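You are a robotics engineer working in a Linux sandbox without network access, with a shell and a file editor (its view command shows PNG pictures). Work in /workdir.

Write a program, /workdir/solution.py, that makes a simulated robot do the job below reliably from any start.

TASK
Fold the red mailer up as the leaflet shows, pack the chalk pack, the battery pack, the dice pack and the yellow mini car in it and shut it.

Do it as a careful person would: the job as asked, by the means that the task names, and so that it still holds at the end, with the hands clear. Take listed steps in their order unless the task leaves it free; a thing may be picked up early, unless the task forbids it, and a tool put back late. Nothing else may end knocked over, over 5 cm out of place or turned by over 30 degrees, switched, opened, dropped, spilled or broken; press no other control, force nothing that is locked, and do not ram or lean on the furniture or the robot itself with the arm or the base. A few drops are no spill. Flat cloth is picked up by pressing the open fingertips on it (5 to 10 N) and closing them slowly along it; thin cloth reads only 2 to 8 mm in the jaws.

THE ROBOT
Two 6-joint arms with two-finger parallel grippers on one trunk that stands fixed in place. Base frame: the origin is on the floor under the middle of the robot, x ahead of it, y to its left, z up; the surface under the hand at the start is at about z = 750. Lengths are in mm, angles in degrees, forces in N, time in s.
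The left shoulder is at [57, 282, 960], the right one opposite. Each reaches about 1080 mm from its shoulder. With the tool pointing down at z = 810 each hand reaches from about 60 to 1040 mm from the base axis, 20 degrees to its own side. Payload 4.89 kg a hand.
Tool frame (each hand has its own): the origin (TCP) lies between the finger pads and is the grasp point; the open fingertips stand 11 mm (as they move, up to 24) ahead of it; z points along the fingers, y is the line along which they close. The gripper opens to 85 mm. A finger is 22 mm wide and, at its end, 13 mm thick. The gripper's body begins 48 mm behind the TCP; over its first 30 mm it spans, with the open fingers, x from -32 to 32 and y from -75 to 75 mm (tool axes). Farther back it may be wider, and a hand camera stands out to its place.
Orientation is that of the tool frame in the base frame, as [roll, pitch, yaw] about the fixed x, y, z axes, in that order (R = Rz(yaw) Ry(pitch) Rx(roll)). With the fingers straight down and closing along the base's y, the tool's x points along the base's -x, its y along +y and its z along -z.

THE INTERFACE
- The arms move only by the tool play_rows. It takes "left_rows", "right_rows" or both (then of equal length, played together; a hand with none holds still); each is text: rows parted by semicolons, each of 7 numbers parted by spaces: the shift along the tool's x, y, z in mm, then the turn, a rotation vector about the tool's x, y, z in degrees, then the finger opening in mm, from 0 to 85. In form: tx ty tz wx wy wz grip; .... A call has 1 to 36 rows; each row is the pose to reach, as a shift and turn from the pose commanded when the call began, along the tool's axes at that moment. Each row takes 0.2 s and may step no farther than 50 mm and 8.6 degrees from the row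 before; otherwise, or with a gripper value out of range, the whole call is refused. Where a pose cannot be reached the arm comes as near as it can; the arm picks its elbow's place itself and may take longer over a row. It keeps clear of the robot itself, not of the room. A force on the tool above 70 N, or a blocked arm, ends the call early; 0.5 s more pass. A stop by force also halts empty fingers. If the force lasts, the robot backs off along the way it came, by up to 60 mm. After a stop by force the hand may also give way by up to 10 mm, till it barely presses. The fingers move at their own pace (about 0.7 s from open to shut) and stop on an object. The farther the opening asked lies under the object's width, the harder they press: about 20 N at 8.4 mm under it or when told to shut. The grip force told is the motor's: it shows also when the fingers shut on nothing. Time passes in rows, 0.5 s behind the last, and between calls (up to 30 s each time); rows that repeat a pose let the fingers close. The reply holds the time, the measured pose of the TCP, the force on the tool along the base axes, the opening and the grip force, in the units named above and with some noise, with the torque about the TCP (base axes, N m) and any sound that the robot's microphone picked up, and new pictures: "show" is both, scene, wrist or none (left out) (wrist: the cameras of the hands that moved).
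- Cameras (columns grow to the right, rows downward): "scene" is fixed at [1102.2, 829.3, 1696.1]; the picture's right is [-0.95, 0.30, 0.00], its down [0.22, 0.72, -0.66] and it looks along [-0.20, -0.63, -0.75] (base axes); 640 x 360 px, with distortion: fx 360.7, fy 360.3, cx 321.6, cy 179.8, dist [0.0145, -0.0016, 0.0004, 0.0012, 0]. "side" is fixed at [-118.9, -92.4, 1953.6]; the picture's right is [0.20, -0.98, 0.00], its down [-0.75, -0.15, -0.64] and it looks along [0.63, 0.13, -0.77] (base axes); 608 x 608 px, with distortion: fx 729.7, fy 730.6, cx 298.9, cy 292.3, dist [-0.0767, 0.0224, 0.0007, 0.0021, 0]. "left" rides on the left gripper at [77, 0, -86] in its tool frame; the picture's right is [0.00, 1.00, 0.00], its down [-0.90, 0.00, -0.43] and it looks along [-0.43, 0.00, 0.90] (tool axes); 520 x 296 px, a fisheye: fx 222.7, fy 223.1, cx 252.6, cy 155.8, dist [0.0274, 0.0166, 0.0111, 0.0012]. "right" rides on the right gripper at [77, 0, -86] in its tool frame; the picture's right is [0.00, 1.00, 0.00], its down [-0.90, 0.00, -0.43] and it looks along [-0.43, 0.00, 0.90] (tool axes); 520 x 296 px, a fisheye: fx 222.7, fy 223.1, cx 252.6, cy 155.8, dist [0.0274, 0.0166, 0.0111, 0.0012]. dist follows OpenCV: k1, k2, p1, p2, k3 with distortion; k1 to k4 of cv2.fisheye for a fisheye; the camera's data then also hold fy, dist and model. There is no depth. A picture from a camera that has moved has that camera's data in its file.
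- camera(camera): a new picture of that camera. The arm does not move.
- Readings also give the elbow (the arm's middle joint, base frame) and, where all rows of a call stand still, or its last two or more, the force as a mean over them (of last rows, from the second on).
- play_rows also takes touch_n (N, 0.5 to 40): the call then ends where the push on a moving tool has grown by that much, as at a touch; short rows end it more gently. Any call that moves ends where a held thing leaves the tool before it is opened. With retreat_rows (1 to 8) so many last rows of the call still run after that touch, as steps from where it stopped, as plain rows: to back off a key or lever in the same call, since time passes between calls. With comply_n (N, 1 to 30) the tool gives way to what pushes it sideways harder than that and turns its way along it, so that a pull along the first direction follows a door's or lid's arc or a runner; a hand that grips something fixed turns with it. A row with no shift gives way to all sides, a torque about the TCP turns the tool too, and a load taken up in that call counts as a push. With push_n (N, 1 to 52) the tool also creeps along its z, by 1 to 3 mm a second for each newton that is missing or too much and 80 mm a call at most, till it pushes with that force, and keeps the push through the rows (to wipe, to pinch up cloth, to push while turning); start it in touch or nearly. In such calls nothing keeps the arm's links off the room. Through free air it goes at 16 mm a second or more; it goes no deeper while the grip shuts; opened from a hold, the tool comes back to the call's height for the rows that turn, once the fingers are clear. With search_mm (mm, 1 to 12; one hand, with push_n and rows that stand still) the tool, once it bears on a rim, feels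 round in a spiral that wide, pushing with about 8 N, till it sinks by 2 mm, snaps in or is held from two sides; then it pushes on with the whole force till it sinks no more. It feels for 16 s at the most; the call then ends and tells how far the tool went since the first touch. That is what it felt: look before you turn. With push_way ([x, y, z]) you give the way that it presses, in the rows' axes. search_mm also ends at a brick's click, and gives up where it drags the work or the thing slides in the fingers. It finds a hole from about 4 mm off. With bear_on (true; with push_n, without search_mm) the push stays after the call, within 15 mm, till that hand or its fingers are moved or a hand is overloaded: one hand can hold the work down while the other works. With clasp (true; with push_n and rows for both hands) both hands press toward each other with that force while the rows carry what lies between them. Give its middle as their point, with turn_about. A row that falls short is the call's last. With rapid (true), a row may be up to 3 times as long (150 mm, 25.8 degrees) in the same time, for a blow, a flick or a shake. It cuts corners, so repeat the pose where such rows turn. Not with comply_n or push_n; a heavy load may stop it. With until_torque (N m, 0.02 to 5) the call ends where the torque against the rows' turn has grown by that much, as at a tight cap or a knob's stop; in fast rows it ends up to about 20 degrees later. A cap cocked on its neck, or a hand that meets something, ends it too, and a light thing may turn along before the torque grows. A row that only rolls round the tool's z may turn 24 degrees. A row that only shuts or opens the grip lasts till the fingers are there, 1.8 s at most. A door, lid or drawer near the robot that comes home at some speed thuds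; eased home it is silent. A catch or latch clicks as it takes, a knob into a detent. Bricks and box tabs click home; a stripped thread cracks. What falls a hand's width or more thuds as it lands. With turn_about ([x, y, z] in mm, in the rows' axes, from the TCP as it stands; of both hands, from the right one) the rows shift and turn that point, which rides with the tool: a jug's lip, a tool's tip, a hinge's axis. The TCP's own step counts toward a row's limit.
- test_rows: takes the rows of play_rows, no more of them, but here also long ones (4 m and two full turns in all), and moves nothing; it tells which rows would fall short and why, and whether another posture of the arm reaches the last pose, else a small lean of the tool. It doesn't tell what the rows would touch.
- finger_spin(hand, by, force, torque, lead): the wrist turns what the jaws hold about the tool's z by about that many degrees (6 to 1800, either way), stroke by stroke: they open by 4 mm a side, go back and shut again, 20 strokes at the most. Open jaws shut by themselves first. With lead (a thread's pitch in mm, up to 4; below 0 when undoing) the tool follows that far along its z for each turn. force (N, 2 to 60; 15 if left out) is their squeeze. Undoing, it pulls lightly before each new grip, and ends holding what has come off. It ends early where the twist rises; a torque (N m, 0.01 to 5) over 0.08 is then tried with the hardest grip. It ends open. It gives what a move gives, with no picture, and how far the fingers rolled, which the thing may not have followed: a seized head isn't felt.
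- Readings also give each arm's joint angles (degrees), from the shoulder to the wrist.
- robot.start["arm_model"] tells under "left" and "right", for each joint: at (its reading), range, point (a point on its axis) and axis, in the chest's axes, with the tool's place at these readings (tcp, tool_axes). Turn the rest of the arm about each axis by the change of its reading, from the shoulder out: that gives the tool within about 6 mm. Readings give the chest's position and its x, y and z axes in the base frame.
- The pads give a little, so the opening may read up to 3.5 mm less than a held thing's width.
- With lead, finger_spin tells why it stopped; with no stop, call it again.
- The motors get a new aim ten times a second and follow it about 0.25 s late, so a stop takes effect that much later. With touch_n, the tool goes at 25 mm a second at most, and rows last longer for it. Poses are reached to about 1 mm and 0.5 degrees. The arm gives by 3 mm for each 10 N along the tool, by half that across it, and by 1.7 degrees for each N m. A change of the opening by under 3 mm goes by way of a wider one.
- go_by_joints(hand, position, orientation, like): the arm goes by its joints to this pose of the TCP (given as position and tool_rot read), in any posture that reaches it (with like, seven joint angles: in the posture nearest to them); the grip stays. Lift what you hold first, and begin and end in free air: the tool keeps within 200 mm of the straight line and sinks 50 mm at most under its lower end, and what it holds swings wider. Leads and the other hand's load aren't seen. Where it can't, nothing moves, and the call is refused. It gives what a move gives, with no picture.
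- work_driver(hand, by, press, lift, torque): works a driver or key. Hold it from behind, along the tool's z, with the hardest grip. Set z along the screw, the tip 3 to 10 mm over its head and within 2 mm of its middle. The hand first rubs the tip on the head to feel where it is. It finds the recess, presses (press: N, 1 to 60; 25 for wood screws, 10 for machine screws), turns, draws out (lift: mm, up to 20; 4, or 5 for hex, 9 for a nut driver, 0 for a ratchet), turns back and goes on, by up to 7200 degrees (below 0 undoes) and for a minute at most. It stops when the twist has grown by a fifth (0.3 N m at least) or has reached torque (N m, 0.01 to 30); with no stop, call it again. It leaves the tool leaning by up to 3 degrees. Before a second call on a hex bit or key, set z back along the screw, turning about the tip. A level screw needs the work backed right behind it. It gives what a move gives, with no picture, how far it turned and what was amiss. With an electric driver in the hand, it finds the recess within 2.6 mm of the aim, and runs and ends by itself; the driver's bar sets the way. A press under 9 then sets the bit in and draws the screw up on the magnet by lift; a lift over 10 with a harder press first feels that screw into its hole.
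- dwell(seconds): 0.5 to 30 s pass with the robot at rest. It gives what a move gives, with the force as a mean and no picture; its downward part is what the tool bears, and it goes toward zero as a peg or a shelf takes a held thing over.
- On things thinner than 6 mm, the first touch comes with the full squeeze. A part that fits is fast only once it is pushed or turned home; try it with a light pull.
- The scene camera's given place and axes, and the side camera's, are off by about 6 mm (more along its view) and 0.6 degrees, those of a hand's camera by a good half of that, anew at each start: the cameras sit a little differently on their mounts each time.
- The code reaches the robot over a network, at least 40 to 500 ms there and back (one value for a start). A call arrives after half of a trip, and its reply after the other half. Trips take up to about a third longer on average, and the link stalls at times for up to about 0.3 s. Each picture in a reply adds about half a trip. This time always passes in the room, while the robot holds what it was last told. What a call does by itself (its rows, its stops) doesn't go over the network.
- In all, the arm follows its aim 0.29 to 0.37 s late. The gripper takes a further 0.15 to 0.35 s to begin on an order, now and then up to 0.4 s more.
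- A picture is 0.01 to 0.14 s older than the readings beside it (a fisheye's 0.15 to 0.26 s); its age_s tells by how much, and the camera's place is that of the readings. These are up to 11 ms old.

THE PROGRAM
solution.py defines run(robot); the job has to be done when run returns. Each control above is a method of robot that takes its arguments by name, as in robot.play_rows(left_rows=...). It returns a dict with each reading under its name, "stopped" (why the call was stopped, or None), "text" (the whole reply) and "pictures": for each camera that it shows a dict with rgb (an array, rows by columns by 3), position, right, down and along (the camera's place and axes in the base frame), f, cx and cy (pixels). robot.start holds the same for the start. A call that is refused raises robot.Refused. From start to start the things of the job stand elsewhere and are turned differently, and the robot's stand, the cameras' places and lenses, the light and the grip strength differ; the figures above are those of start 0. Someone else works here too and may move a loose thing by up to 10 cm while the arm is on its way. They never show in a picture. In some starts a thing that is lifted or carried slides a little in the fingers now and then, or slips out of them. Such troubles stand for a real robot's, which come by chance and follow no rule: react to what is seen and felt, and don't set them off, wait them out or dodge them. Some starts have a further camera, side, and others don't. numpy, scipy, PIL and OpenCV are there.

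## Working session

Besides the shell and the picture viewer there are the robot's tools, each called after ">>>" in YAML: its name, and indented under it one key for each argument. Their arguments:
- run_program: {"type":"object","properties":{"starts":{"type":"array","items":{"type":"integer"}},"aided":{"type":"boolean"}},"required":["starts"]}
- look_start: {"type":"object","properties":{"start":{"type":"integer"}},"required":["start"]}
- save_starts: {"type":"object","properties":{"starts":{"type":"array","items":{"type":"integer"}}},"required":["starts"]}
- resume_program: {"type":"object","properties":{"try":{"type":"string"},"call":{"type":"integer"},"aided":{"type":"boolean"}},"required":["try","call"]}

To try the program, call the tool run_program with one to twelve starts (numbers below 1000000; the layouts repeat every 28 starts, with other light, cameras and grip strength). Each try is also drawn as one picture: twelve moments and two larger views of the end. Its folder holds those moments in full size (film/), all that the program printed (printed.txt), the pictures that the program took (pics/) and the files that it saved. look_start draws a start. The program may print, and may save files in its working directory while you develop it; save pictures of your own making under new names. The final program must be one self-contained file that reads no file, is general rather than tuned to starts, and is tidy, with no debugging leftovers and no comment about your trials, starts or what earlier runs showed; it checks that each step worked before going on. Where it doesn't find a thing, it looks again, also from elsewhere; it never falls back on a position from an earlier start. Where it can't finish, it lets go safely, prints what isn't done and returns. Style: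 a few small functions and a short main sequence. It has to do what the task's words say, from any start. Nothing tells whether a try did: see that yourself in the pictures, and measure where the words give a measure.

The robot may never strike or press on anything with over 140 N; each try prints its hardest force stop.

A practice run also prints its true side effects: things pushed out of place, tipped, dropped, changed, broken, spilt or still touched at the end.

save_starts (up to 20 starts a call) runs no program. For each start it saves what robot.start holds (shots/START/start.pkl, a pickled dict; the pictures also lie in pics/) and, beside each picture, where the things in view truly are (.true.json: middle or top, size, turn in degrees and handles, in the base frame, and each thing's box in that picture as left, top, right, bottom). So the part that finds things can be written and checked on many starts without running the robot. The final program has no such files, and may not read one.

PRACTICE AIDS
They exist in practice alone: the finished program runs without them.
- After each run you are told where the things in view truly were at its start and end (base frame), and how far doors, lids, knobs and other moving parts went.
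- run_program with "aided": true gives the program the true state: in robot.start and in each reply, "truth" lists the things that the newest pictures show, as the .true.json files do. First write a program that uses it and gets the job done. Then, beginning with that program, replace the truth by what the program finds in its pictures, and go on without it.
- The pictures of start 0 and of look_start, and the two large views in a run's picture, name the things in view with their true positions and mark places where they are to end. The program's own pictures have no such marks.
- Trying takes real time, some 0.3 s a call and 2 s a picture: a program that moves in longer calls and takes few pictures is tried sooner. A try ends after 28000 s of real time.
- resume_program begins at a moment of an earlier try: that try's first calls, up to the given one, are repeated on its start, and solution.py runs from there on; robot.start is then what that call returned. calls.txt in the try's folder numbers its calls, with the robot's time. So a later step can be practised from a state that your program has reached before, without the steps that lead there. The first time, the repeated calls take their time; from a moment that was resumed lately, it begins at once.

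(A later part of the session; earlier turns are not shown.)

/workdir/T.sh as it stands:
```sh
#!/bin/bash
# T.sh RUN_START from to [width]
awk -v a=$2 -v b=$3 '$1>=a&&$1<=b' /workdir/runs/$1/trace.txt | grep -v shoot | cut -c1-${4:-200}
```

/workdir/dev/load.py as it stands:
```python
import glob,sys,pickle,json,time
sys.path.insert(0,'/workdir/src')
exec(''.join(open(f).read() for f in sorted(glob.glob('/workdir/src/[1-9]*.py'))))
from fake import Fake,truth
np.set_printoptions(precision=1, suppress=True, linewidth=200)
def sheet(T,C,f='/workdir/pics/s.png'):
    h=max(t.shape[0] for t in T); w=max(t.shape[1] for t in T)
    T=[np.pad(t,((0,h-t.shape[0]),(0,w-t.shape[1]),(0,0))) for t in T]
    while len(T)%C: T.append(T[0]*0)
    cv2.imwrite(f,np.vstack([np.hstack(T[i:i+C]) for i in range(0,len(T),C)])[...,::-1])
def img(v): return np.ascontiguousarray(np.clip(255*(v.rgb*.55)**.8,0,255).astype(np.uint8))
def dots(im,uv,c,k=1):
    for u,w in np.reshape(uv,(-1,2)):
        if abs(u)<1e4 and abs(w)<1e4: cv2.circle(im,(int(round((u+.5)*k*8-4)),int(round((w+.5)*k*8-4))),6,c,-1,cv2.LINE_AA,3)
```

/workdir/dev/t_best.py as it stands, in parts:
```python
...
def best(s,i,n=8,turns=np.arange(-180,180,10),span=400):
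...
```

View /workdir/pics/s.png

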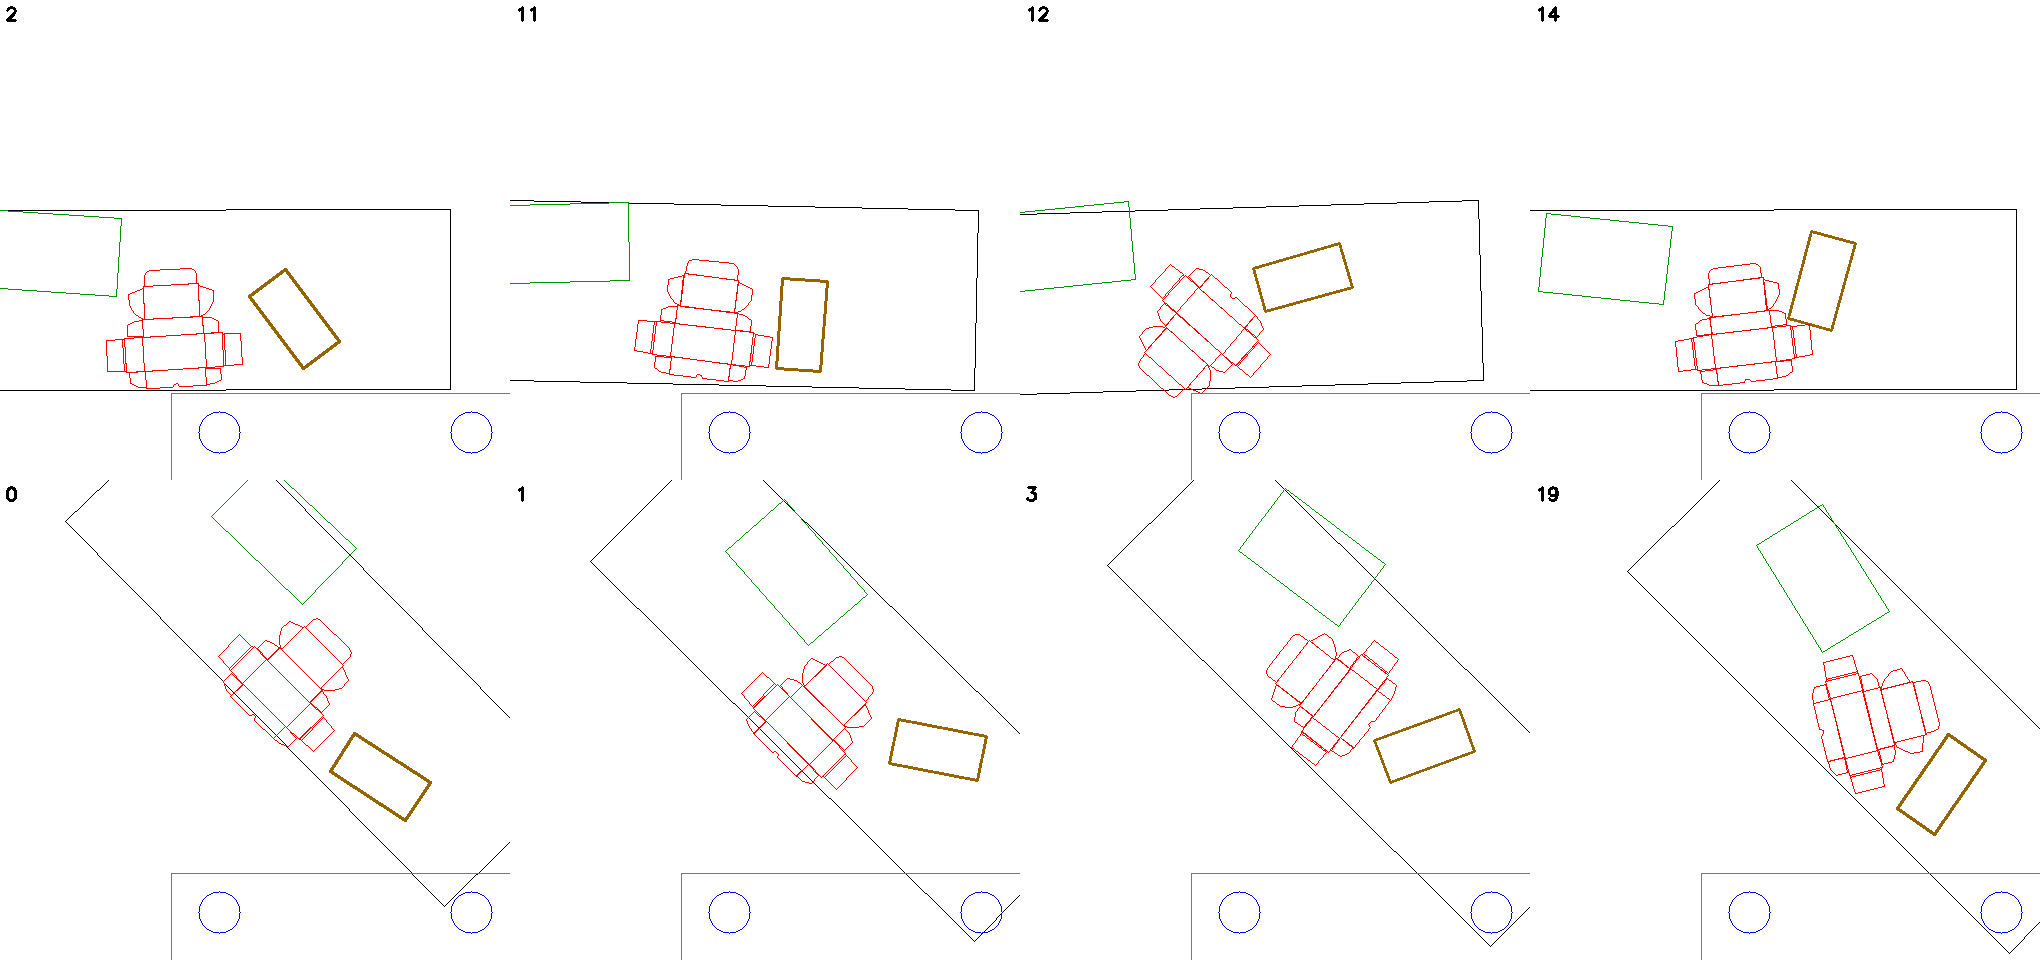

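```bash
cd /workdir/dev; ls ../shots/14/pics ../shots/11/pics; python3 - <<'EOF'
from load import *
T=[]
for s in (2,11,12,14):
    T.append(cv2.imread(glob.glob(f'/workdir/shots/{s}/pics/*scene.png')[0])[...,::-1])
sheet(T,2)
EOF
```

```text
../shots/11/pics:
000_left.json
000_left.png
000_left.true.json
000_right.json
000_right.png
000_right.true.json
000_scene.json
000_scene.png
000_scene.true.json
000_side.json
000_side.png
000_side.true.json

../shots/14/pics:
000_left.json
000_left.png
000_left.true.json
000_right.json
000_right.png
000_right.true.json
000_scene.json
000_scene.png
000_scene.true.json
000_side.json
000_side.png
000_side.true.json
```

View /workdir/pics/s.png

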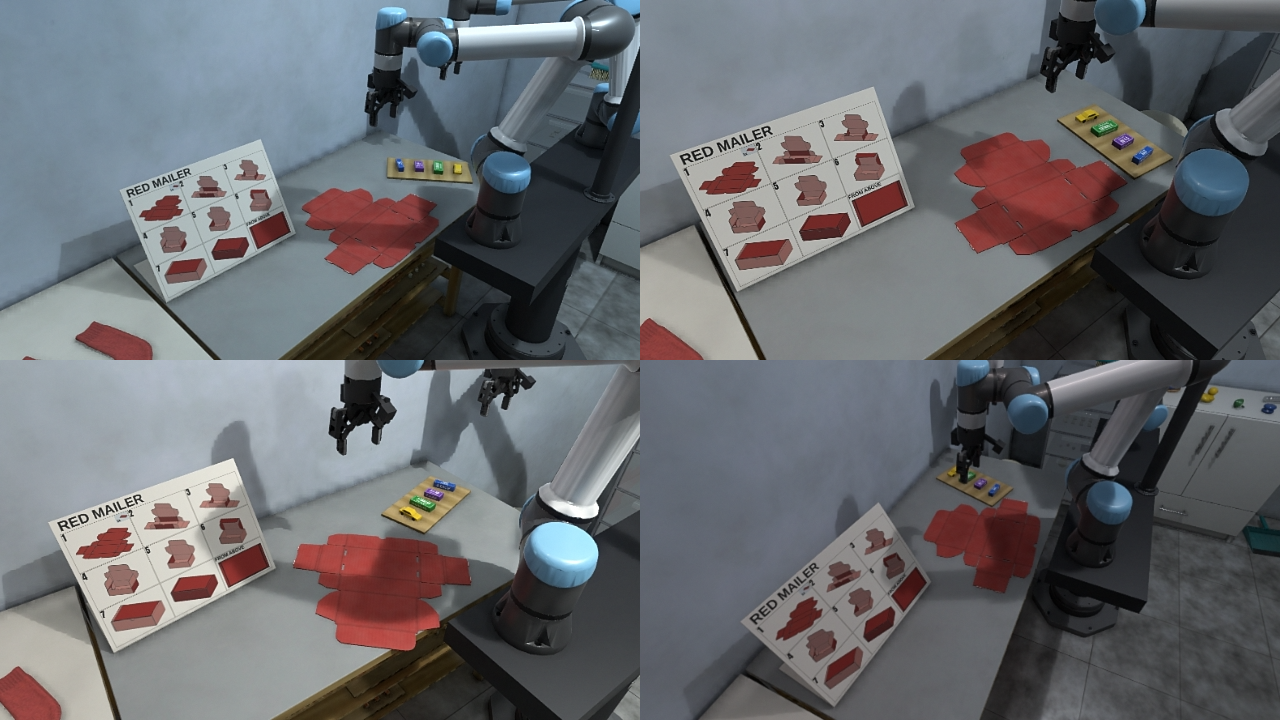

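```bash
cd /workdir/dev; cat > t_b.py <<'EOF'
from t_best import *
s=int(sys.argv[1])
for i in map(int,sys.argv[2:]): best(s,i,3)
EOF
(OMP_NUM_THREADS=1 timeout 560 python3 t_b.py 14 0 1 2 3 4 5 6 7 8 9 14 > /tmp/b14.txt &  OMP_NUM_THREADS=1 timeout 560 python3 t_b.py 11 0 1 2 3 4 5 6 7 8 9 14 > /tmp/b11.txt; wait); cat /tmp/b14.txt /tmp/b11.txt
```

```text
start 14 raise the front wall 589 places; >12: 7
  [500. 497. 117.] 17 way 66 left W slack 142 room 32 card inf foot 300 | H slack 39 room 31 card inf | gap 51 | clear 17
  [440. 457.  37.] 14 way 41 right W slack 29 room 22 card inf foot 228 | H slack 115 room 66 card inf | gap 55 | clear 14
  [440. 417. -13.] 11 way 33 right W slack 65 room 33 card inf foot 194 | H slack 25 room 88 card inf | gap 22 | clear 11
start 14 fold the back wall 927 places; >12: 2
  [460. 457.  47.] 13 way 6 left W slack 52 room 43 card 15 foot 177 | H slack 16 room 39 card inf | gap 33 | clear 13
  [440. 417. -13.] 12 way 8 left W slack 23 room 70 card 39 foot 155 | H slack 73 room 18 card inf | gap 19 | clear 12
  [420. 537.  27.] 6 way 6 left W slack 98 room 9 card 6 foot 203 | H slack 37 room 77 card inf | gap 33 | clear 7
start 14 fold the front wall 4101 places; >12: 8
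  [340. 377.  77.] 14 way 0 left W slack 19 room 55 card 14 foot 140 | H slack 157 room 56 card inf | gap 21 | clear 17
  [340. 497.  97.] 13 way 0 left W slack 25 room 24 card 13 foot 140 | H slack 75 room 79 card inf | gap 17 | clear 18
  [440. 437. -33.] 10 way 3 right W slack 16 room 15 card inf foot 240 | H slack 10 room 88 card inf | gap 15 | clear 16
start 14 fold the right ears 4349 places; >12: 25
  [380. 597. -73.] 26 way 5 right W slack 27 room 32 card inf foot 180 | H slack 49 room 85 card inf | gap 26 | clear 57
  [340. 237.  77.] 21 way 0 left W slack 30 room 39 card inf foot 140 | H slack 182 room 37 card inf | gap 127 | clear 21
  [360. 337.  67.] 19 way 0 left W slack 101 room 19 card inf foot 160 | H slack 181 room 37 card inf | gap 63 | clear 23
start 14 fold the left ears 4617 places; >12: 47
  [340. 557. 107.] 32 way 1 right W slack 40 room 32 card inf foot 140 | H slack 44 room 68 card 35 | gap 33 | clear 45
  [ 340.  397. -103.] 25 way 0 left W slack 65 room 32 card inf foot 140 | H slack 143 room 53 card inf | gap 25 | clear 50
  [400. 597.  97.] 24 way 1 right W slack 24 room 32 card inf foot 200 | H slack 97 room 54 card 32 | gap 54 | clear 34
start 14 roll the left side wall 4992 places; >12: 42
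  [ 360.  317. -113.] 23 way 0 left W slack 31 room 42 card inf foot 160 | H slack 181 room 37 card inf | gap 25 | clear 23
  [360. 357.  77.] 22 way 1 right W slack 128 room 51 card inf foot 28 | H slack 33 room 84 card 38 | gap 22 | clear 30
  [ 340.  237. -103.] 19 way 0 left W slack 19 room 50 card inf foot 140 | H slack 182 room 37 card inf | gap 41 | clear 20
start 14 roll the right side wall 7761 places; >12: 208
  [340. 297.  57.] 24 way 0 left W slack 29 room 48 card 24 foot 140 | H slack 180 room 40 card inf | gap 26 | clear 27
  [360. 397.  77.] 24 way 0 left W slack 26 room 38 card 24 foot 160 | H slack 133 room 37 card inf | gap 26 | clear 41
  [ 380.  417. -103.] 24 way 5 right W slack 117 room 42 card inf foot 88 | H slack 24 room 88 card inf | gap 29 | clear 27
start 14 fold the right lid wing 11195 places; >12: 897
  [ 480.  437. -103.] 32 way 1 right W slack 82 room 43 card inf foot 280 | H slack 103 room 88 card 58 | gap 32 | clear 46
  [360. 537. -93.] 32 way 1 right W slack 83 room 58 card inf foot 160 | H slack 49 room 82 card 51 | gap 32 | clear 72
  [ 480.  517. -113.] 32 way 1 right W slack 109 room 43 card inf foot 280 | H slack 114 room 88 card 46 | gap 32 | clear 70
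start 14 fold the left lid wing 11464 places; >12: 109
  [300. 237. -93.] 32 way 0 left W slack 112 room 44 card inf foot 100 | H slack 206 room 50 card 39 | gap 32 | clear 34
  [320. 377. -73.] 32 way 0 left W slack 114 room 62 card inf foot 120 | H slack 36 room 53 card 50 | gap 32 | clear 34
  [300. 317. -93.] 32 way 0 left W slack 126 room 44 card inf foot 100 | H slack 135 room 62 card 35 | gap 32 | clear 38
start 14 crease the tuck flap 11588 places; >12: 86
  [520. 417.  67.] 18 way 0 left W slack 49 room 84 card inf foot 320 | H slack 36 room 30 card inf | gap 18 | clear 34
  [480. 437. -83.] 18 way 4 left W slack 34 room 52 card inf foot 280 | H slack 32 room 30 card inf | gap 18 | clear 36
  [500. 417.  97.] 18 way 0 left W slack 33 room 63 card inf foot 300 | H slack 22 room 30 card 55 | gap 18 | clear 22
start 14 shut the lid 11585 places; >12: 1492
  [400. 517.  77.] 40 way 6 left W slack 41 room 76 card inf foot 200 | H slack 84 room 50 card inf | gap 83 | clear 85
  [400. 537. 117.] 40 way 4 left W slack 42 room 85 card inf foot 200 | H slack 73 room 45 card inf | gap 53 | clear 71
  [360. 617.  87.] 40 way 6 left W slack 43 room 60 card inf foot 160 | H slack 86 room 68 card inf | gap 46 | clear 59
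start 11 raise the front wall 3076 places; >12: 371
  [ 414.  526. -127.] 40 way 48 left W slack 47 room 88 card inf foot 194 | H slack 50 room 88 card inf | gap 50 | clear 43
  [514. 526. 113.] 40 way 64 left W slack 154 room 45 card inf foot 297 | H slack 75 room 48 card inf | gap 50 | clear 43
  [554. 486.  43.] 38 way 64 left W slack 83 room 78 card inf foot 337 | H slack 52 room 44 card inf | gap 44 | clear 38
start 11 fold the back wall 3597 places; >12: 123
  [454. 486.   3.] 33 way 10 left W slack 33 room 38 card 45 foot 105 | H slack 82 room 51 card inf | gap 33 | clear 35
  [554. 426.  23.] 28 way 10 left W slack 33 room 52 card 58 foot 140 | H slack 28 room 37 card inf | gap 33 | clear 35
  [454. 466. -27.] 24 way 10 left W slack 46 room 82 card 30 foot 189 | H slack 70 room 33 card inf | gap 33 | clear 24
start 11 fold the front wall 7493 places; >12: 21
  [414. 506. 103.] 21 way 0 left W slack 67 room 21 card 22 foot 197 | H slack 30 room 88 card inf | gap 29 | clear 22
  [334. 526. 113.] 19 way 0 left W slack 23 room 22 card 19 foot 117 | H slack 28 room 88 card inf | gap 29 | clear 23
  [394. 466. 133.] 12 way 0 left W slack 32 room 36 card 26 foot 178 | H slack 12 room 87 card 51 | gap 29 | clear 16
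start 11 fold the right ears 7654 places; >12: 51
  [414. 586. -77.] 32 way 1 right W slack 36 room 32 card inf foot 195 | H slack 83 room 88 card inf | gap 34 | clear 92
  [494. 566. -87.] 23 way 1 right W slack 49 room 30 card inf foot 276 | H slack 128 room 76 card inf | gap 68 | clear 23
  [354. 506.  83.] 20 way 4 left W slack 137 room 24 card inf foot 137 | H slack 28 room 71 card inf | gap 30 | clear 20
start 11 fold the left ears 7871 places; >12: 104
  [414. 586.  93.] 35 way 5 right W slack 45 room 42 card inf foot 195 | H slack 124 room 88 card 35 | gap 57 | clear 99
  [634. 346. -67.] 31 way 4 left W slack 42 room 52 card inf foot 252 | H slack 36 room 31 card inf | gap 129 | clear 31
  [654. 286. -87.] 23 way 2 left W slack 114 room 39 card inf foot 193 | H slack 38 room 38 card inf | gap 110 | clear 23
start 11 roll the left side wall 8125 places; >12: 110
  [654. 326. -77.] 31 way 4 left W slack 111 room 72 card inf foot 233 | H slack 49 room 31 card inf | gap 45 | clear 31
  [594. 346. -47.] 27 way 4 left W slack 43 room 85 card inf foot 214 | H slack 31 room 31 card inf | gap 45 | clear 27
  [394. 506. -67.] 27 way 4 left W slack 36 room 40 card inf foot 80 | H slack 27 room 84 card inf | gap 39 | clear 27
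start 11 roll the right side wall 11441 places; >12: 315
  [434. 426.  73.] 24 way 0 left W slack 78 room 60 card 24 foot 219 | H slack 80 room 52 card inf | gap 25 | clear 59
  [354. 486.  93.] 23 way 0 left W slack 27 room 88 card 23 foot 120 | H slack 43 room 56 card inf | gap 24 | clear 71
  [354. 406.  73.] 20 way 4 left W slack 26 room 88 card 20 foot 139 | H slack 130 room 31 card inf | gap 41 | clear 33
start 11 fold the right lid wing 15021 places; >12: 902
  [ 414.  506. -107.] 32 way 1 right W slack 109 room 52 card inf foot 197 | H slack 74 room 88 card 48 | gap 32 | clear 98
  [ 514.  446. -107.] 32 way 1 right W slack 88 room 43 card inf foot 298 | H slack 123 room 88 card 56 | gap 32 | clear 63
  [ 594.  446. -107.] 32 way 1 right W slack 71 room 58 card inf foot 351 | H slack 171 room 71 card 57 | gap 32 | clear 69
start 11 fold the left lid wing 15331 places; >12: 44
  [314. 406. -87.] 32 way 0 left W slack 148 room 88 card inf foot 99 | H slack 37 room 59 card 38 | gap 32 | clear 35
  [394. 386. -87.] 19 way 0 left W slack 170 room 64 card inf foot 179 | H slack 19 room 44 card 42 | gap 32 | clear 20
  [ 374.  406. -117.] 14 way 0 left W slack 133 room 26 card inf foot 159 | H slack 36 room 54 card 14 | gap 32 | clear 31
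start 11 crease the tuck flap 15505 places; >12: 189
  [514. 386. -57.] 18 way 4 left W slack 59 room 67 card inf foot 290 | H slack 31 room 30 card inf | gap 18 | clear 22
  [514. 406.  83.] 18 way 0 left W slack 46 room 88 card inf foot 299 | H slack 38 room 33 card inf | gap 18 | clear 52
  [494. 386. 113.] 18 way 0 left W slack 33 room 88 card inf foot 279 | H slack 30 room 30 card 35 | gap 18 | clear 19
start 11 shut the lid 15504 places; >12: 1980
  [534. 586.  63.] 40 way 4 left W slack 57 room 88 card inf foot 305 | H slack 82 room 62 card inf | gap 53 | clear 46
  [374. 666.  93.] 40 way 4 left W slack 52 room 76 card inf foot 154 | H slack 54 room 70 card inf | gap 53 | clear 82
  [434. 526. 113.] 40 way 4 left W slack 55 room 88 card inf foot 217 | H slack 85 room 56 card inf | gap 53 | clear 104
```

```bash
cd /workdir/dev; cat t_pins.py t_why.py; OMP_NUM_THREADS=1 python3 t_pins.py | head -70
```

```text
from t_plan import *
DENSE={n:np.vstack([insides(4)[n],RIMS[n][0]]) for n in PANELS}
def body_gap(pose,m,skip=('base',)):
    best=(1e9,'')
    for n,P in folded(m.angles).items():
        if n in skip: continue
        q=pose.inverse().apply(P.apply(DENSE[n]+Z*.5)); d=finger_length(pose.grip)-q[:,2]
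        g=pose.grip/2
        hy=np.interp(d,(0,4,37,51,72,110,125),(7+g,13+g,13+g,31+g*.6,66,66,40)); hx=np.interp(d,(0,37,51,72,110,125),(11,11,19,32,32,38))
        gap=np.max([abs(q[:,1])-hy,abs(q[:,0])-hx,-d,d-300],0)*.85
        cam=norm(q-(77,0,-90))-24
        for k,v in(('body',gap),('cam',cam)):
            if v.min()<best[0]: best=(v.min(),f'{k}:{n} d{d[v.argmin()]:.0f}')
    return best
if __name__=='__main__':
  steps=[*wall_steps(),*side_steps(),tuck_step(),shut_step()]
  m=Mailer()
  for i,s in enumerate(steps):
    seen=[]
    for k,w in enumerate(s.ways):
        if any(w.pin is p for p in seen): continue
        seen.append(w.pin); p=w.pin[-1].shifted(-Z*4)
        shapes=[m,m.bent(s.result)]
        if i in(2,3,4,5,6): shapes.append(m.bent({'back wall':95,'lid':-15}))
        g=[min(body_gap(q,x) for q in [p]+between(w.pin,20)) for x in shapes]
        if i and i not in(4,6): print(i,k,p.p.round(),(-p.R[:,2]).round(2)*100,' | '.join('%.0f %s'%x for x in g))
    m=m.bent(s.result)
from t_top import *
def why(room,st,m,place,top=6):
    out=[]
    for i,w in enumerate(st.ways):
        path,foot=rehearse(w.work,m); a=posture(w.hand,path,place[None]); d=dict(wslack=a.slack.min(),wroom=room.gap(a.balls,RADII).min(),foot=room.support(placed(foot,place[None])).min())
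        if w.pin: b=posture(OTHER[w.hand],w.pin,place[None]); d.update(hslack=b.slack.min(),hroom=room.gap(b.balls,RADII).min(),gap=gap_between(a.balls,b.balls[:,-1:])[0]+10)
        out.append((min(d.values()),i,w.hand,' '.join('%s %.0f'%kv for kv in d.items())))
    for o in sorted(out,reverse=True)[:top]: print('   ',*o[1:])
if __name__=='__main__':
  for s in (2,14):
    room,m=true_room(s); st=wall_steps()[0]
    P=np.array(list(itertools.product(np.arange(-360,361,20),np.arange(-360,361,20),[0])),float)+m.place
    L=P[lies_clear(room,st,m,P)>12]; r=rate_ways(room,st,m,L).max(0)
    for k in np.argsort(-r)[:3]: print(s,L[k],r[k]); why(room,st,m,L[k],4)
1 0 [ 30. -46.  26.] [  0. -67.  74.] -4 body:front wall d71 | -4 body:front wall d71
1 2 [-20. -46.  26.] [  0. -67.  74.] -4 body:front wall d71 | -4 body:front wall d71
1 8 [-30. -46.  26.] [  0. -67.  74.] -4 body:front wall d71 | -4 body:front wall d71
1 10 [ 20. -46.  26.] [  0. -67.  74.] -4 body:front wall d71 | -4 body:front wall d71
2 0 [-58.  18.  29.] [-33.  -7.  94.] 12 body:left lid wing d72 | 12 body:left lid wing d72 | 5 body:left lid wing d72
2 2 [-55.  18.  29.] [-20.  -7.  98.] 13 body:left lid wing d72 | 13 body:left lid wing d72 | 5 body:left lid wing d72
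2 4 [58. 18. 29.] [33. -7. 94.] 12 body:right lid wing d72 | 12 body:right lid wing d72 | 5 body:right lid wing d72
2 6 [55. 18. 29.] [20. -7. 98.] 13 body:right lid wing d72 | 13 body:right lid wing d72 | 5 body:right lid wing d72
3 0 [-59. -10.  29.] [-17.   0.  98.] 1 body:front wall d60 | 3 body:front wall d60 | -2 body:left lid wing d72
3 2 [-56. -10.  28.] [ -5.   0. 100.] 5 body:front wall d57 | 7 body:left lid wing d72 | -2 body:lid d72
3 4 [-59.  -4.  29.] [-19. -16.  97.] -8 body:front wall d67 | -7 body:front wall d67 | -8 body:front wall d67
5 0 [ 59. -10.  29.] [17.  0. 98.] 3 body:front wall d60 | 3 body:front wall d60 | -2 body:right lid wing d72
5 2 [ 56. -10.  28.] [  5.   0. 100.] 7 body:right lid wing d72 | 7 body:right lid wing d72 | -2 body:lid d72
5 4 [59. -4. 29.] [ 19. -16.  97.] -7 body:front wall d67 | -7 body:front wall d67 | -7 body:front wall d67
7 0 [-18.  -4.  29.] [ 0. 41. 91.] -4 body:tuck flap d237 | -4 body:tuck flap d237
8 0 [18. -4. 29.] [ 0. 41. 91.] -4 body:tuck flap d237 | -4 body:tuck flap d237
9 0 [-41. -15.  29.] [-19.   0.  98.] -7 body:left wall top d67 | -7 body:left wall top d67
9 2 [-45. -15.  28.] [ -7.   0. 100.] 2 body:left wall top d60 | 2 body:left wall top d60
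9 4 [ 41. -15.  29.] [19.  0. 98.] -7 body:right wall top d67 | -7 body:right wall top d67
9 6 [ 45. -15.  28.] [  7.   0. 100.] 2 body:right wall top d60 | 2 body:right wall top d60
10 0 [130.  -5.  63.] [74.  0. 67.] -2 body:right outer wall d2 | -2 body:right outer wall d2
10 4 [-130.   -5.   63.] [-74.  -0.  67.] -2 body:left outer wall d2 | -2 body:left outer wall d2
```

```bash
cd /workdir; cat runs/050_start2/log.txt | cut -c1-220 | head -40; cat runs/049_start2/log.txt | cut -c1-220 | head -30; cat runs/054_start15/log.txt | cut -c1-200 | grep -v "search\|snap" | head -90
```

```text
drag grip 85 N 16 rows 14 lean 0 {} (70, 0, 0) -> [49.  4.  1.] F [-5.6 -0.8 13.4]
drag grip 85 N 16 rows 14 lean 0 {} (-70, 0, 0) -> [-57.   0.   0.] F [ 2.6 -0.6  8.3]
the left arm was stopped: stopped in row 3 (left hand): the force on the tool passed its limit at 70 N (the readings are from after the stop); the commanded pose is now the measured one
the left arm was stopped: stopped in row 15 (left hand): the force on the tool passed its limit at 70 N (the readings are from after the stop); the commanded pose is now the measured one
the left arm was stopped: stopped in row 9 (left hand): the force on the tool passed its limit at 70 N (the readings are from after the stop); the commanded pose is now the measured one
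the left arm was stopped: stopped in row 2 (left hand): the force on the tool passed its limit at 70 N (the readings are from after the stop); the commanded pose is now the measured one
the left arm was stopped: stopped in row 3 (left hand): the force on the tool passed its limit at 70 N (the readings are from after the stop); the commanded pose is now the measured one
the left arm was stopped: stopped in row 12 (left hand): the force on the tool passed its limit at 70 N (the readings are from after the stop); the commanded pose is now the measured one
drag grip 85 N 8 rows 3 lean 0 {} (70, 0, 0) -> [42.  2.  0.] F [-4.3  0.8  8.9]
drag grip 85 N 8 rows 3 lean 0 {} (-70, 0, 0) -> [-41.   0.   0.] F [2.7 0.4 4.8]
drag grip 0 N 16 rows 14 lean 25 {} (70, 0, 0) -> [42.  1.  1.] F [-5.2  0.3 11.9]
drag grip 0 N 16 rows 14 lean 25 {} (-70, 0, 0) -> [-32.   2.   0.] F [ 6.6 -0.5 16. ]
drag grip 85 N 16 rows 14 lean 0 {'push_n': 16} (70, 0, 0) -> [54.  0.  6.] F [-6.4 -0.9 13.2]
drag grip 85 N 16 rows 14 lean 0 {'push_n': 16} (-70, 0, 0) -> [-59.  -2.   0.] F [ 4.9  0.2 14.4]
the left arm was stopped: stopped in row 8 (left hand): the force on the tool passed its limit at 70 N (the readings are from after the stop); the commanded pose is now the measured one
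drag (0, 10) 16 (60, 0, 0) -> [24.  1.  1.] F [-7.2 -0.8 16.1] T [-0.6  4.6 -0.4]
drag (0, 10) 16 (0, 60, 0) -> [ 4. 48. -1.] F [ 1.1 -3.   9.2] T [-0.1 -0.4 -0.5]
drag (0, 10) 16 (0, -60, 0) -> [  2. -44.   1.] F [-0.1  3.   8.8] T [ 0.5 -0.1  0.1]
drag (0, 10) 16 (-60, 0, 0) -> [-27.   1.  -1.] F [ 4.2 -1.7 15.2] T [ 0.1 -4.3  0. ]
drag (0, 10) 6 (60, 0, 0) -> [19.  0.  0.] F [-1.3  0.7  3.9] T [0.1 0.8 0.1]
drag (0, 10) 6 (0, 60, 0) -> [ 3. 31.  1.] F [-0.2 -3.3  6.7] T [-0.3 -0.5 -0.4]
drag (0, 10) 6 (0, -60, 0) -> [  2. -40.   0.] F [-0.5  2.9  6.6] T [ 0.2 -1.   0.7]
drag (0, 10) 6 (-60, 0, 0) -> [-33.   1.  -1.] F [ 3.1 -0.8  6.9] T [ 0.  -1.5 -0.1]
Traceback (most recent call last):
  File "solution.py", line 1884, in run
    drag(rig, 'left', (0, 10), 0, 85, 35, [(60, 0, 0), (0, 60, 0), (0, -60, 0), (-60, 0, 0)])
    ~~~~^^^^^^^^^^^^^^^^^^^^^^^^^^^^^^^^^^^^^^^^^^^^^^^^^^^^^^^^^^^^^^^^^^^^^^^^^^^^^^^^^^^^^
  File "solution.py", line 1873, in drag
    hand.move(*(on_table(*(p0 + vec(*d) * t)) @ g for t in np.linspace(0, 1, 14)), frame=WORLD, **opt)
    ~~~~~~~~~^^^^^^^^^^^^^^^^^^^^^^^^^^^^^^^^^^^^^^^^^^^^^^^^^^^^^^^^^^^^^^^^^^^^^^^^^^^^^^^^^^^^^^^^^
  File "solution.py", line 463, in move
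    return self.play(rows + rows[-1:] * hold, **options)
           ~~~~~~~~~^^^^^^^^^^^^^^^^^^^^^^^^^^^^^^^^^^^^
  File "solution.py", line 455, in play
    raise Trouble(f"the {self.name} arm was stopped: {stopped}")
<run_path>.Trouble: the left arm was stopped: stopped in row 6 (left hand): the force on the tool passed its limit at 70 N (the readings are from after the stop); the commanded pose is now the measured one

RAISE THE FRONT WALL way 32 left c25 t44
 attempt #7 c31 [ 757. 290. -166.] sh0.97 1s ERR [-0.3 -0.3 -0.1] TRUE 
 nip #8 c40 [ 757. 290. -166.] sh0.89 1s ERR [-0. -1.1 -0.1] TRUE 
 scoop #9 c52 [ 757. 290. -166.] sh0.73 1s ERR [ 0.2 -0.3 -0.2] TRUE fw=14
 survey #10 c67 [ 757. 289. -166.] sh0.98 2s fw=48 ERR [ 0.6 -0.1 -0.2] TRUE fw=48
MOVE c67 t123
 slide #11 c72 [ 756. 288. -166.] sh0.95 1s ERR [ 0.4 -0.5 -0.2] TRUE 
  to [ 756.6  228.9 -146.2]
 survey #12 c84 [ 752. 226. -146.] sh0.97 1s ERR [ 0.4 -0.8 -0.3] TRUE 
FOLD THE BACK WALL way 3 right c84 t167
 attempt #13 c90 [ 753. 226. -146.] sh0.97 1s ERR [ 0.5 -0.7 -0.3] TRUE 
 nip #14 c99 [ 752. 226. -146.] sh0.84 1s ERR [ 0.3 -1.2 -0.3] TRUE 
 scoop #15 c112 [ 752. 226. -147.] sh0.64 1s ERR [-0.3 -1.8 0.4] TRUE l=9
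 fold_back #16 c122 [ 752. 226. -147.] sh0.78 4s bw=17 l=12 ERR [-0.2 -1.6 0.2] TRUE bw=18 l=11
 survey #17 c135 [ 751. 227. -147.] sh0.91 4s bw=92 l=-17 rbe=-42 lbe=-40 ERR [ 0.4 -0.8 0.1] TRUE bw=93 l=-17 rbe=-40 lbe=-40
FOLD THE FRONT WALL way 4 left c135 t272
 attempt #18 c141 [ 751. 227. -147.] sh0.92 1s ERR [-0. -0.6 -0. ] TRUE 
 fold_front #19 c150 [ 751. 228. -147.] sh0.92 1s ERR [ 0.3 -1.2 -0.1] TRUE 
 survey #20 c164 [ 752. 225. -148.] sh0.90 3s fw=94 rfe=-39 lfe=-38 ERR [ 1. -0.9 -0.3] TRUE fw=95 rfe=-41 lfe=-41
FOLD THE RIGHT EARS way 1 right c164 t349
 attempt #21 c169 [ 752. 226. -148.] sh0.88 1s ERR [ 1. -0.5 -0.3] TRUE 
 fold_ears #22 c178 [ 752. 225. -148.] sh0.86 1s ERR [-0.2 -0.5 -0.2] TRUE 
 fold_ears #23 c189 [ 755. 223. -146.] sh0.84 1s ERR [ 0.2 -1.1 -0.4] TRUE fw=83 rfe=93
 survey #24 c201 [ 755. 223. -146.] sh0.90 3s rfe=89 rbe=87 fw=82 bw=85 ERR [ 1.2 -0.6 -0.4] TRUE fw=83 bw=86 rfe=93 rbe=85
MOVE c201 t425
 slide #25 c206 [ 755. 224. -146.] sh0.92 1s ERR [ 1.1 -0.2 -0.3] TRUE 
  to [ 575.2  163.4 -136.4]
 survey #26 c221 [ 576. 162. -136.] sh0.93 1s ERR [-0.8 0.5 -0.3] TRUE fw=91
FOLD THE LEFT EARS way 0 left c221 t479
 attempt #27 c226 [ 577. 162. -136.] sh0.87 1s ERR [-0.2 0. -0.3] TRUE fw=91
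 fold_ears #28 c236 [ 577. 162. -136.] sh0.83 1s ERR [ 0.4 0.3 -0.5] TRUE fw=91
 fold_ears #29 c245 [ 578. 162. -136.] sh0.81 1s ERR [ 0.9 -0.9 -0.4] TRUE fw=90 lfe=88
 survey #30 c257 [ 577. 162. -136.] sh0.92 3s lfe=88 lbe=87 fw=89 bw=85 ERR [ 0.4 -0.3 -0.3] TRUE fw=90 bw=85 lfe=88 lbe=89
ROLL THE LEFT SIDE WALL way 0 left c257 t546
 attempt #31 c262 [ 577. 161. -136.] sh0.91 1s ERR [ 0.3 -0.6 -0.3] TRUE 
 nip #32 c271 [ 577. 162. -136.] sh0.81 1s ERR [ 0.4 -0.1 -0.3] TRUE 
 scoop #33 c282 [ 578. 162. -136.] sh0.78 1s ERR [ 0.8 0. -0.3] TRUE liw=9
 roll_side #34 c291 [ 578. 162. -136.] sh0.81 3s low=46 liw=11 ERR [ 0.6 0.3 -0.4] TRUE low=46 liw=9
 roll_side #35 c296 [ 578. 162. -137.] sh0.85 1s ERR [ 0.8 0.4 -0.6] TRUE 
   heard: click, click
 survey #36 c318 [ 578. 162. -137.] sh0.92 3s low=88 lwt=94 liw=88 ERR [ 0.8 -0.3 -0.6] TRUE low=90 lwt=89 liw=90
ROLL THE RIGHT SIDE WALL way 5 right c318 t648
 attempt #37 c323 [ 578. 161. -137.] sh0.94 1s ERR [ 0.9 -0.6 -0.6] TRUE 
 nip #38 c332 [ 578. 161. -137.] sh0.82 1s ERR [-0.3 -0.7 -0.6] TRUE 
 scoop #39 c343 [ 578. 161. -137.] sh0.75 1s ERR [-0.7 -1.6 0.3] TRUE riw=8
 roll_side #40 c351 [ 578. 162. -137.] sh0.86 3s row=45 riw=11 ERR [-0.8 -1.3 0.2] TRUE row=46 riw=9
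 roll_side #41 c356 [ 578. 162. -137.] sh0.88 1s ERR [-0.6 -1.3 0.3] TRUE 
   heard: click, click
 survey #42 c379 [ 579. 162. -137.] sh0.91 3s row=87 rwt=94 riw=88 ERR [ 0.9 -1.4 0.3] TRUE row=90 rwt=91 riw=88
FOLD THE RIGHT LID WING way 1 right c379 t759
 attempt #43 c384 [ 579. 162. -137.] sh0.89 1s ERR [ 0.9 -0.9 0.3] TRUE 
 fold_wing #44 c394 [ 579. 161. -137.] sh0.74 1s ERR [-0.2 -0.9 0.4] TRUE 
 survey #45 c411 [ 580. 160. -137.] sh0.89 3s rlw=98 l=-20 ERR [ 0.4 -0.9 0.2] TRUE l=-19 rlw=98
MOVE c411 t825
 slide #46 c418 [ 581. 160. -137.] sh0.91 1s ERR [ 1.1 -1.1 0.1] TRUE 
  to [620.4 120.1 -86.8]
 survey #47 c429 [620. 120. -87.] sh0.89 1s ERR [ 1.3 -0.7 0.1] TRUE 
FOLD THE LEFT LID WING way 0 left c429 t870
 attempt #48 c434 [620. 120. -87.] sh0.87 1s ERR [ 0.9 -1.1 0.1] TRUE 
 fold_wing #49 c443 [620. 120. -88.] sh0.75 1s ERR [ 0. -1.2 -0.5] TRUE 
 survey #50 c458 [622. 120. -87.] sh0.89 3s llw=95 l=-19 ERR [-0.5 -1.7 -0. ] TRUE l=-19 llw=99
CREASE THE TUCK FLAP way 4 left c458 t936
 attempt #51 c463 [622. 120. -87.] sh0.90 1s ERR [ 0. -2. 0.3] TRUE 
 fold_tuck #52 c472 [622. 120. -87.] sh0.82 2s l=-22 tf=-5 ERR [-0.5 -2.3 0.4] TRUE l=-19
  TROUBLE the left hand fell short c476
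 survey #53 c482 [623. 120. -87.] sh0.91 4s tf=-4 l=-17 ERR [ 0.6 -0.2 0.5] TRUE l=-19
MOVE c482 t980
 slide #54 c487 [623. 119. -86.] sh0.84 1s ERR [ 0.6 -0.6 0.7] TRUE 
  to [622.6 119.8  53.5]
 survey #55 c500 [623. 120. 53.] sh0.86 4s l=-19 ERR [-0.1 -1.1 -0.5] TRUE l=-19
CREASE THE TUCK FLAP way 0 left c500 t1040
 attempt #56 c505 [622. 120. 53.] sh0.81 1s ERR [-0.9 -0.6 -0.7] TRUE 
 fold_tuck #57 c514 [622. 121. 53.] sh0.84 3s l=-20 ERR [-1.3 -0.4 -0.8] TRUE l=-19
 survey #58 c530 [622. 120. 53.] sh0.88 3s tf=44 l=-17 ERR [-0.5 -0.6 -0.6] TRUE l=-20 tf=59
PACK THE CHALK PACK way 0 right c535 t1112
 put_in #67 c562 [622. 121. 53.] sh0.85 1s ERR [-1. -0.4 -0.6] TRUE tf=59
 survey #68 c575 [623. 120. 53.] sh0.88 1s ERR [-0.4 -0.6 -0.6] TRUE tf=59
PACK THE BATTERY PACK way 0 right c582 t1179
 put_in #75 c600 [622. 121. 53.] sh0.85 1s ERR [-1. -0.3 -0.6] TRUE tf=59
 survey #76 c613 [623. 121. 54.] sh0.90 1s ERR [-0.4 -0.5 -0.5] TRUE tf=59
PACK THE DICE PACK way 0 right c627 t1245
 put_in #85 c644 [622. 121. 53.] sh0.87 1s ERR [-1. -0.3 -0.5] TRUE tf=59
 survey #86 c657 [623. 120. 53.] sh0.89 0s ERR [-0.3 -0.5 -0.5] TRUE tf=59
PACK THE YELLOW MINI CAR way 0 right c664 t1300
 put_in #93 c682 [622. 121. 54.] sh0.88 1s ERR [-0.6 -0.4 -0.5] TRUE tf=59
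 survey #94 c693 [623. 121. 54.] sh0.90 1s ERR [-0.6 -0.7 -0.4] TRUE tf=59
SHUT THE LID way 1 right c695 t1346
 attempt #96 c701 [624. 122. 54.] sh0.80 1s ERR [-0.1 -0.1 -0.4] TRUE tf=59
 shut_lid #97 c710 [624. 122. 54.] sh0.82 3s l=-18 ERR [-0.3 -0. -0.4] TRUE l=-20 tf=59
 survey #98 c752 [625. 122. 54.] sh0.93 4s bw=89 l=91 tf=81 ERR [ 0.8 -0.3 -0.3] TRUE bw=91 l=91 tf=88
```

```bash
cd /workdir; ./T.sh 054_start15 470 478 420; cat runs/054_start15/calls.txt | sed -n 472,478p | cut -c1-300
```

```text
473 967 fold_tuck:1501 *L [-45.1 144.2 224.5] F[ 0.3 -0.2 -0.7] g40.3 R [ 34.7 -16.2 2.5] F[ 3.7 -3.8 40.7] g0.2 left hand out of reach, approached as far as the arm can: row 1 (row 1: joint 3 at its end (1 is at the shoulder); short by 15.0 mm and 4.0 degrees)
474 968 attempt:1684 L [-45.7 144.2 223.6] F[0.3 0.7 0.2] g40.3 *R [ 39.8 -18.7 11.5] F[-0.4 0. -0.3] g0.2 
475 970 attempt:1685 L [-45.7 144.1 223.6] F[-1. 0.5 0.1] g40.3 *R [ 34.9 -17.3 144.3] F[-0.5 0.6 0.5] g0.2 
476 971 attempt:1685 L [-45.7 144.2 223.6] F[ 0.4 0.3 -0.5] g40.3 *R [ 34.5 -14.1 138. ] F[ 0.1 -0.8 -0.7] g0.2 
477 975 go_to_first:1048 *L [-115.4 -102.5 325.6] F[-0. -0.1 0.2] g85.0 R [ 34.5 -14.1 138.2] F[ 0.2 -0.5 0.1] g0.2 
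478 979 go_to_first:1048 L [-115.5 -102.5 325.2] F[-0.2 0.9 0.5] g85.0 *R [133.2 -84.7 324. ] F[ 1. 0.1 -0.3] g85.1 
472 964.0 s camera
473 967.3 s play_rows
474 968.3 s play_rows
475 969.6 s play_rows
476 970.6 s play_rows
477 975.1 s play_rows
478 978.9 s play_rows
```

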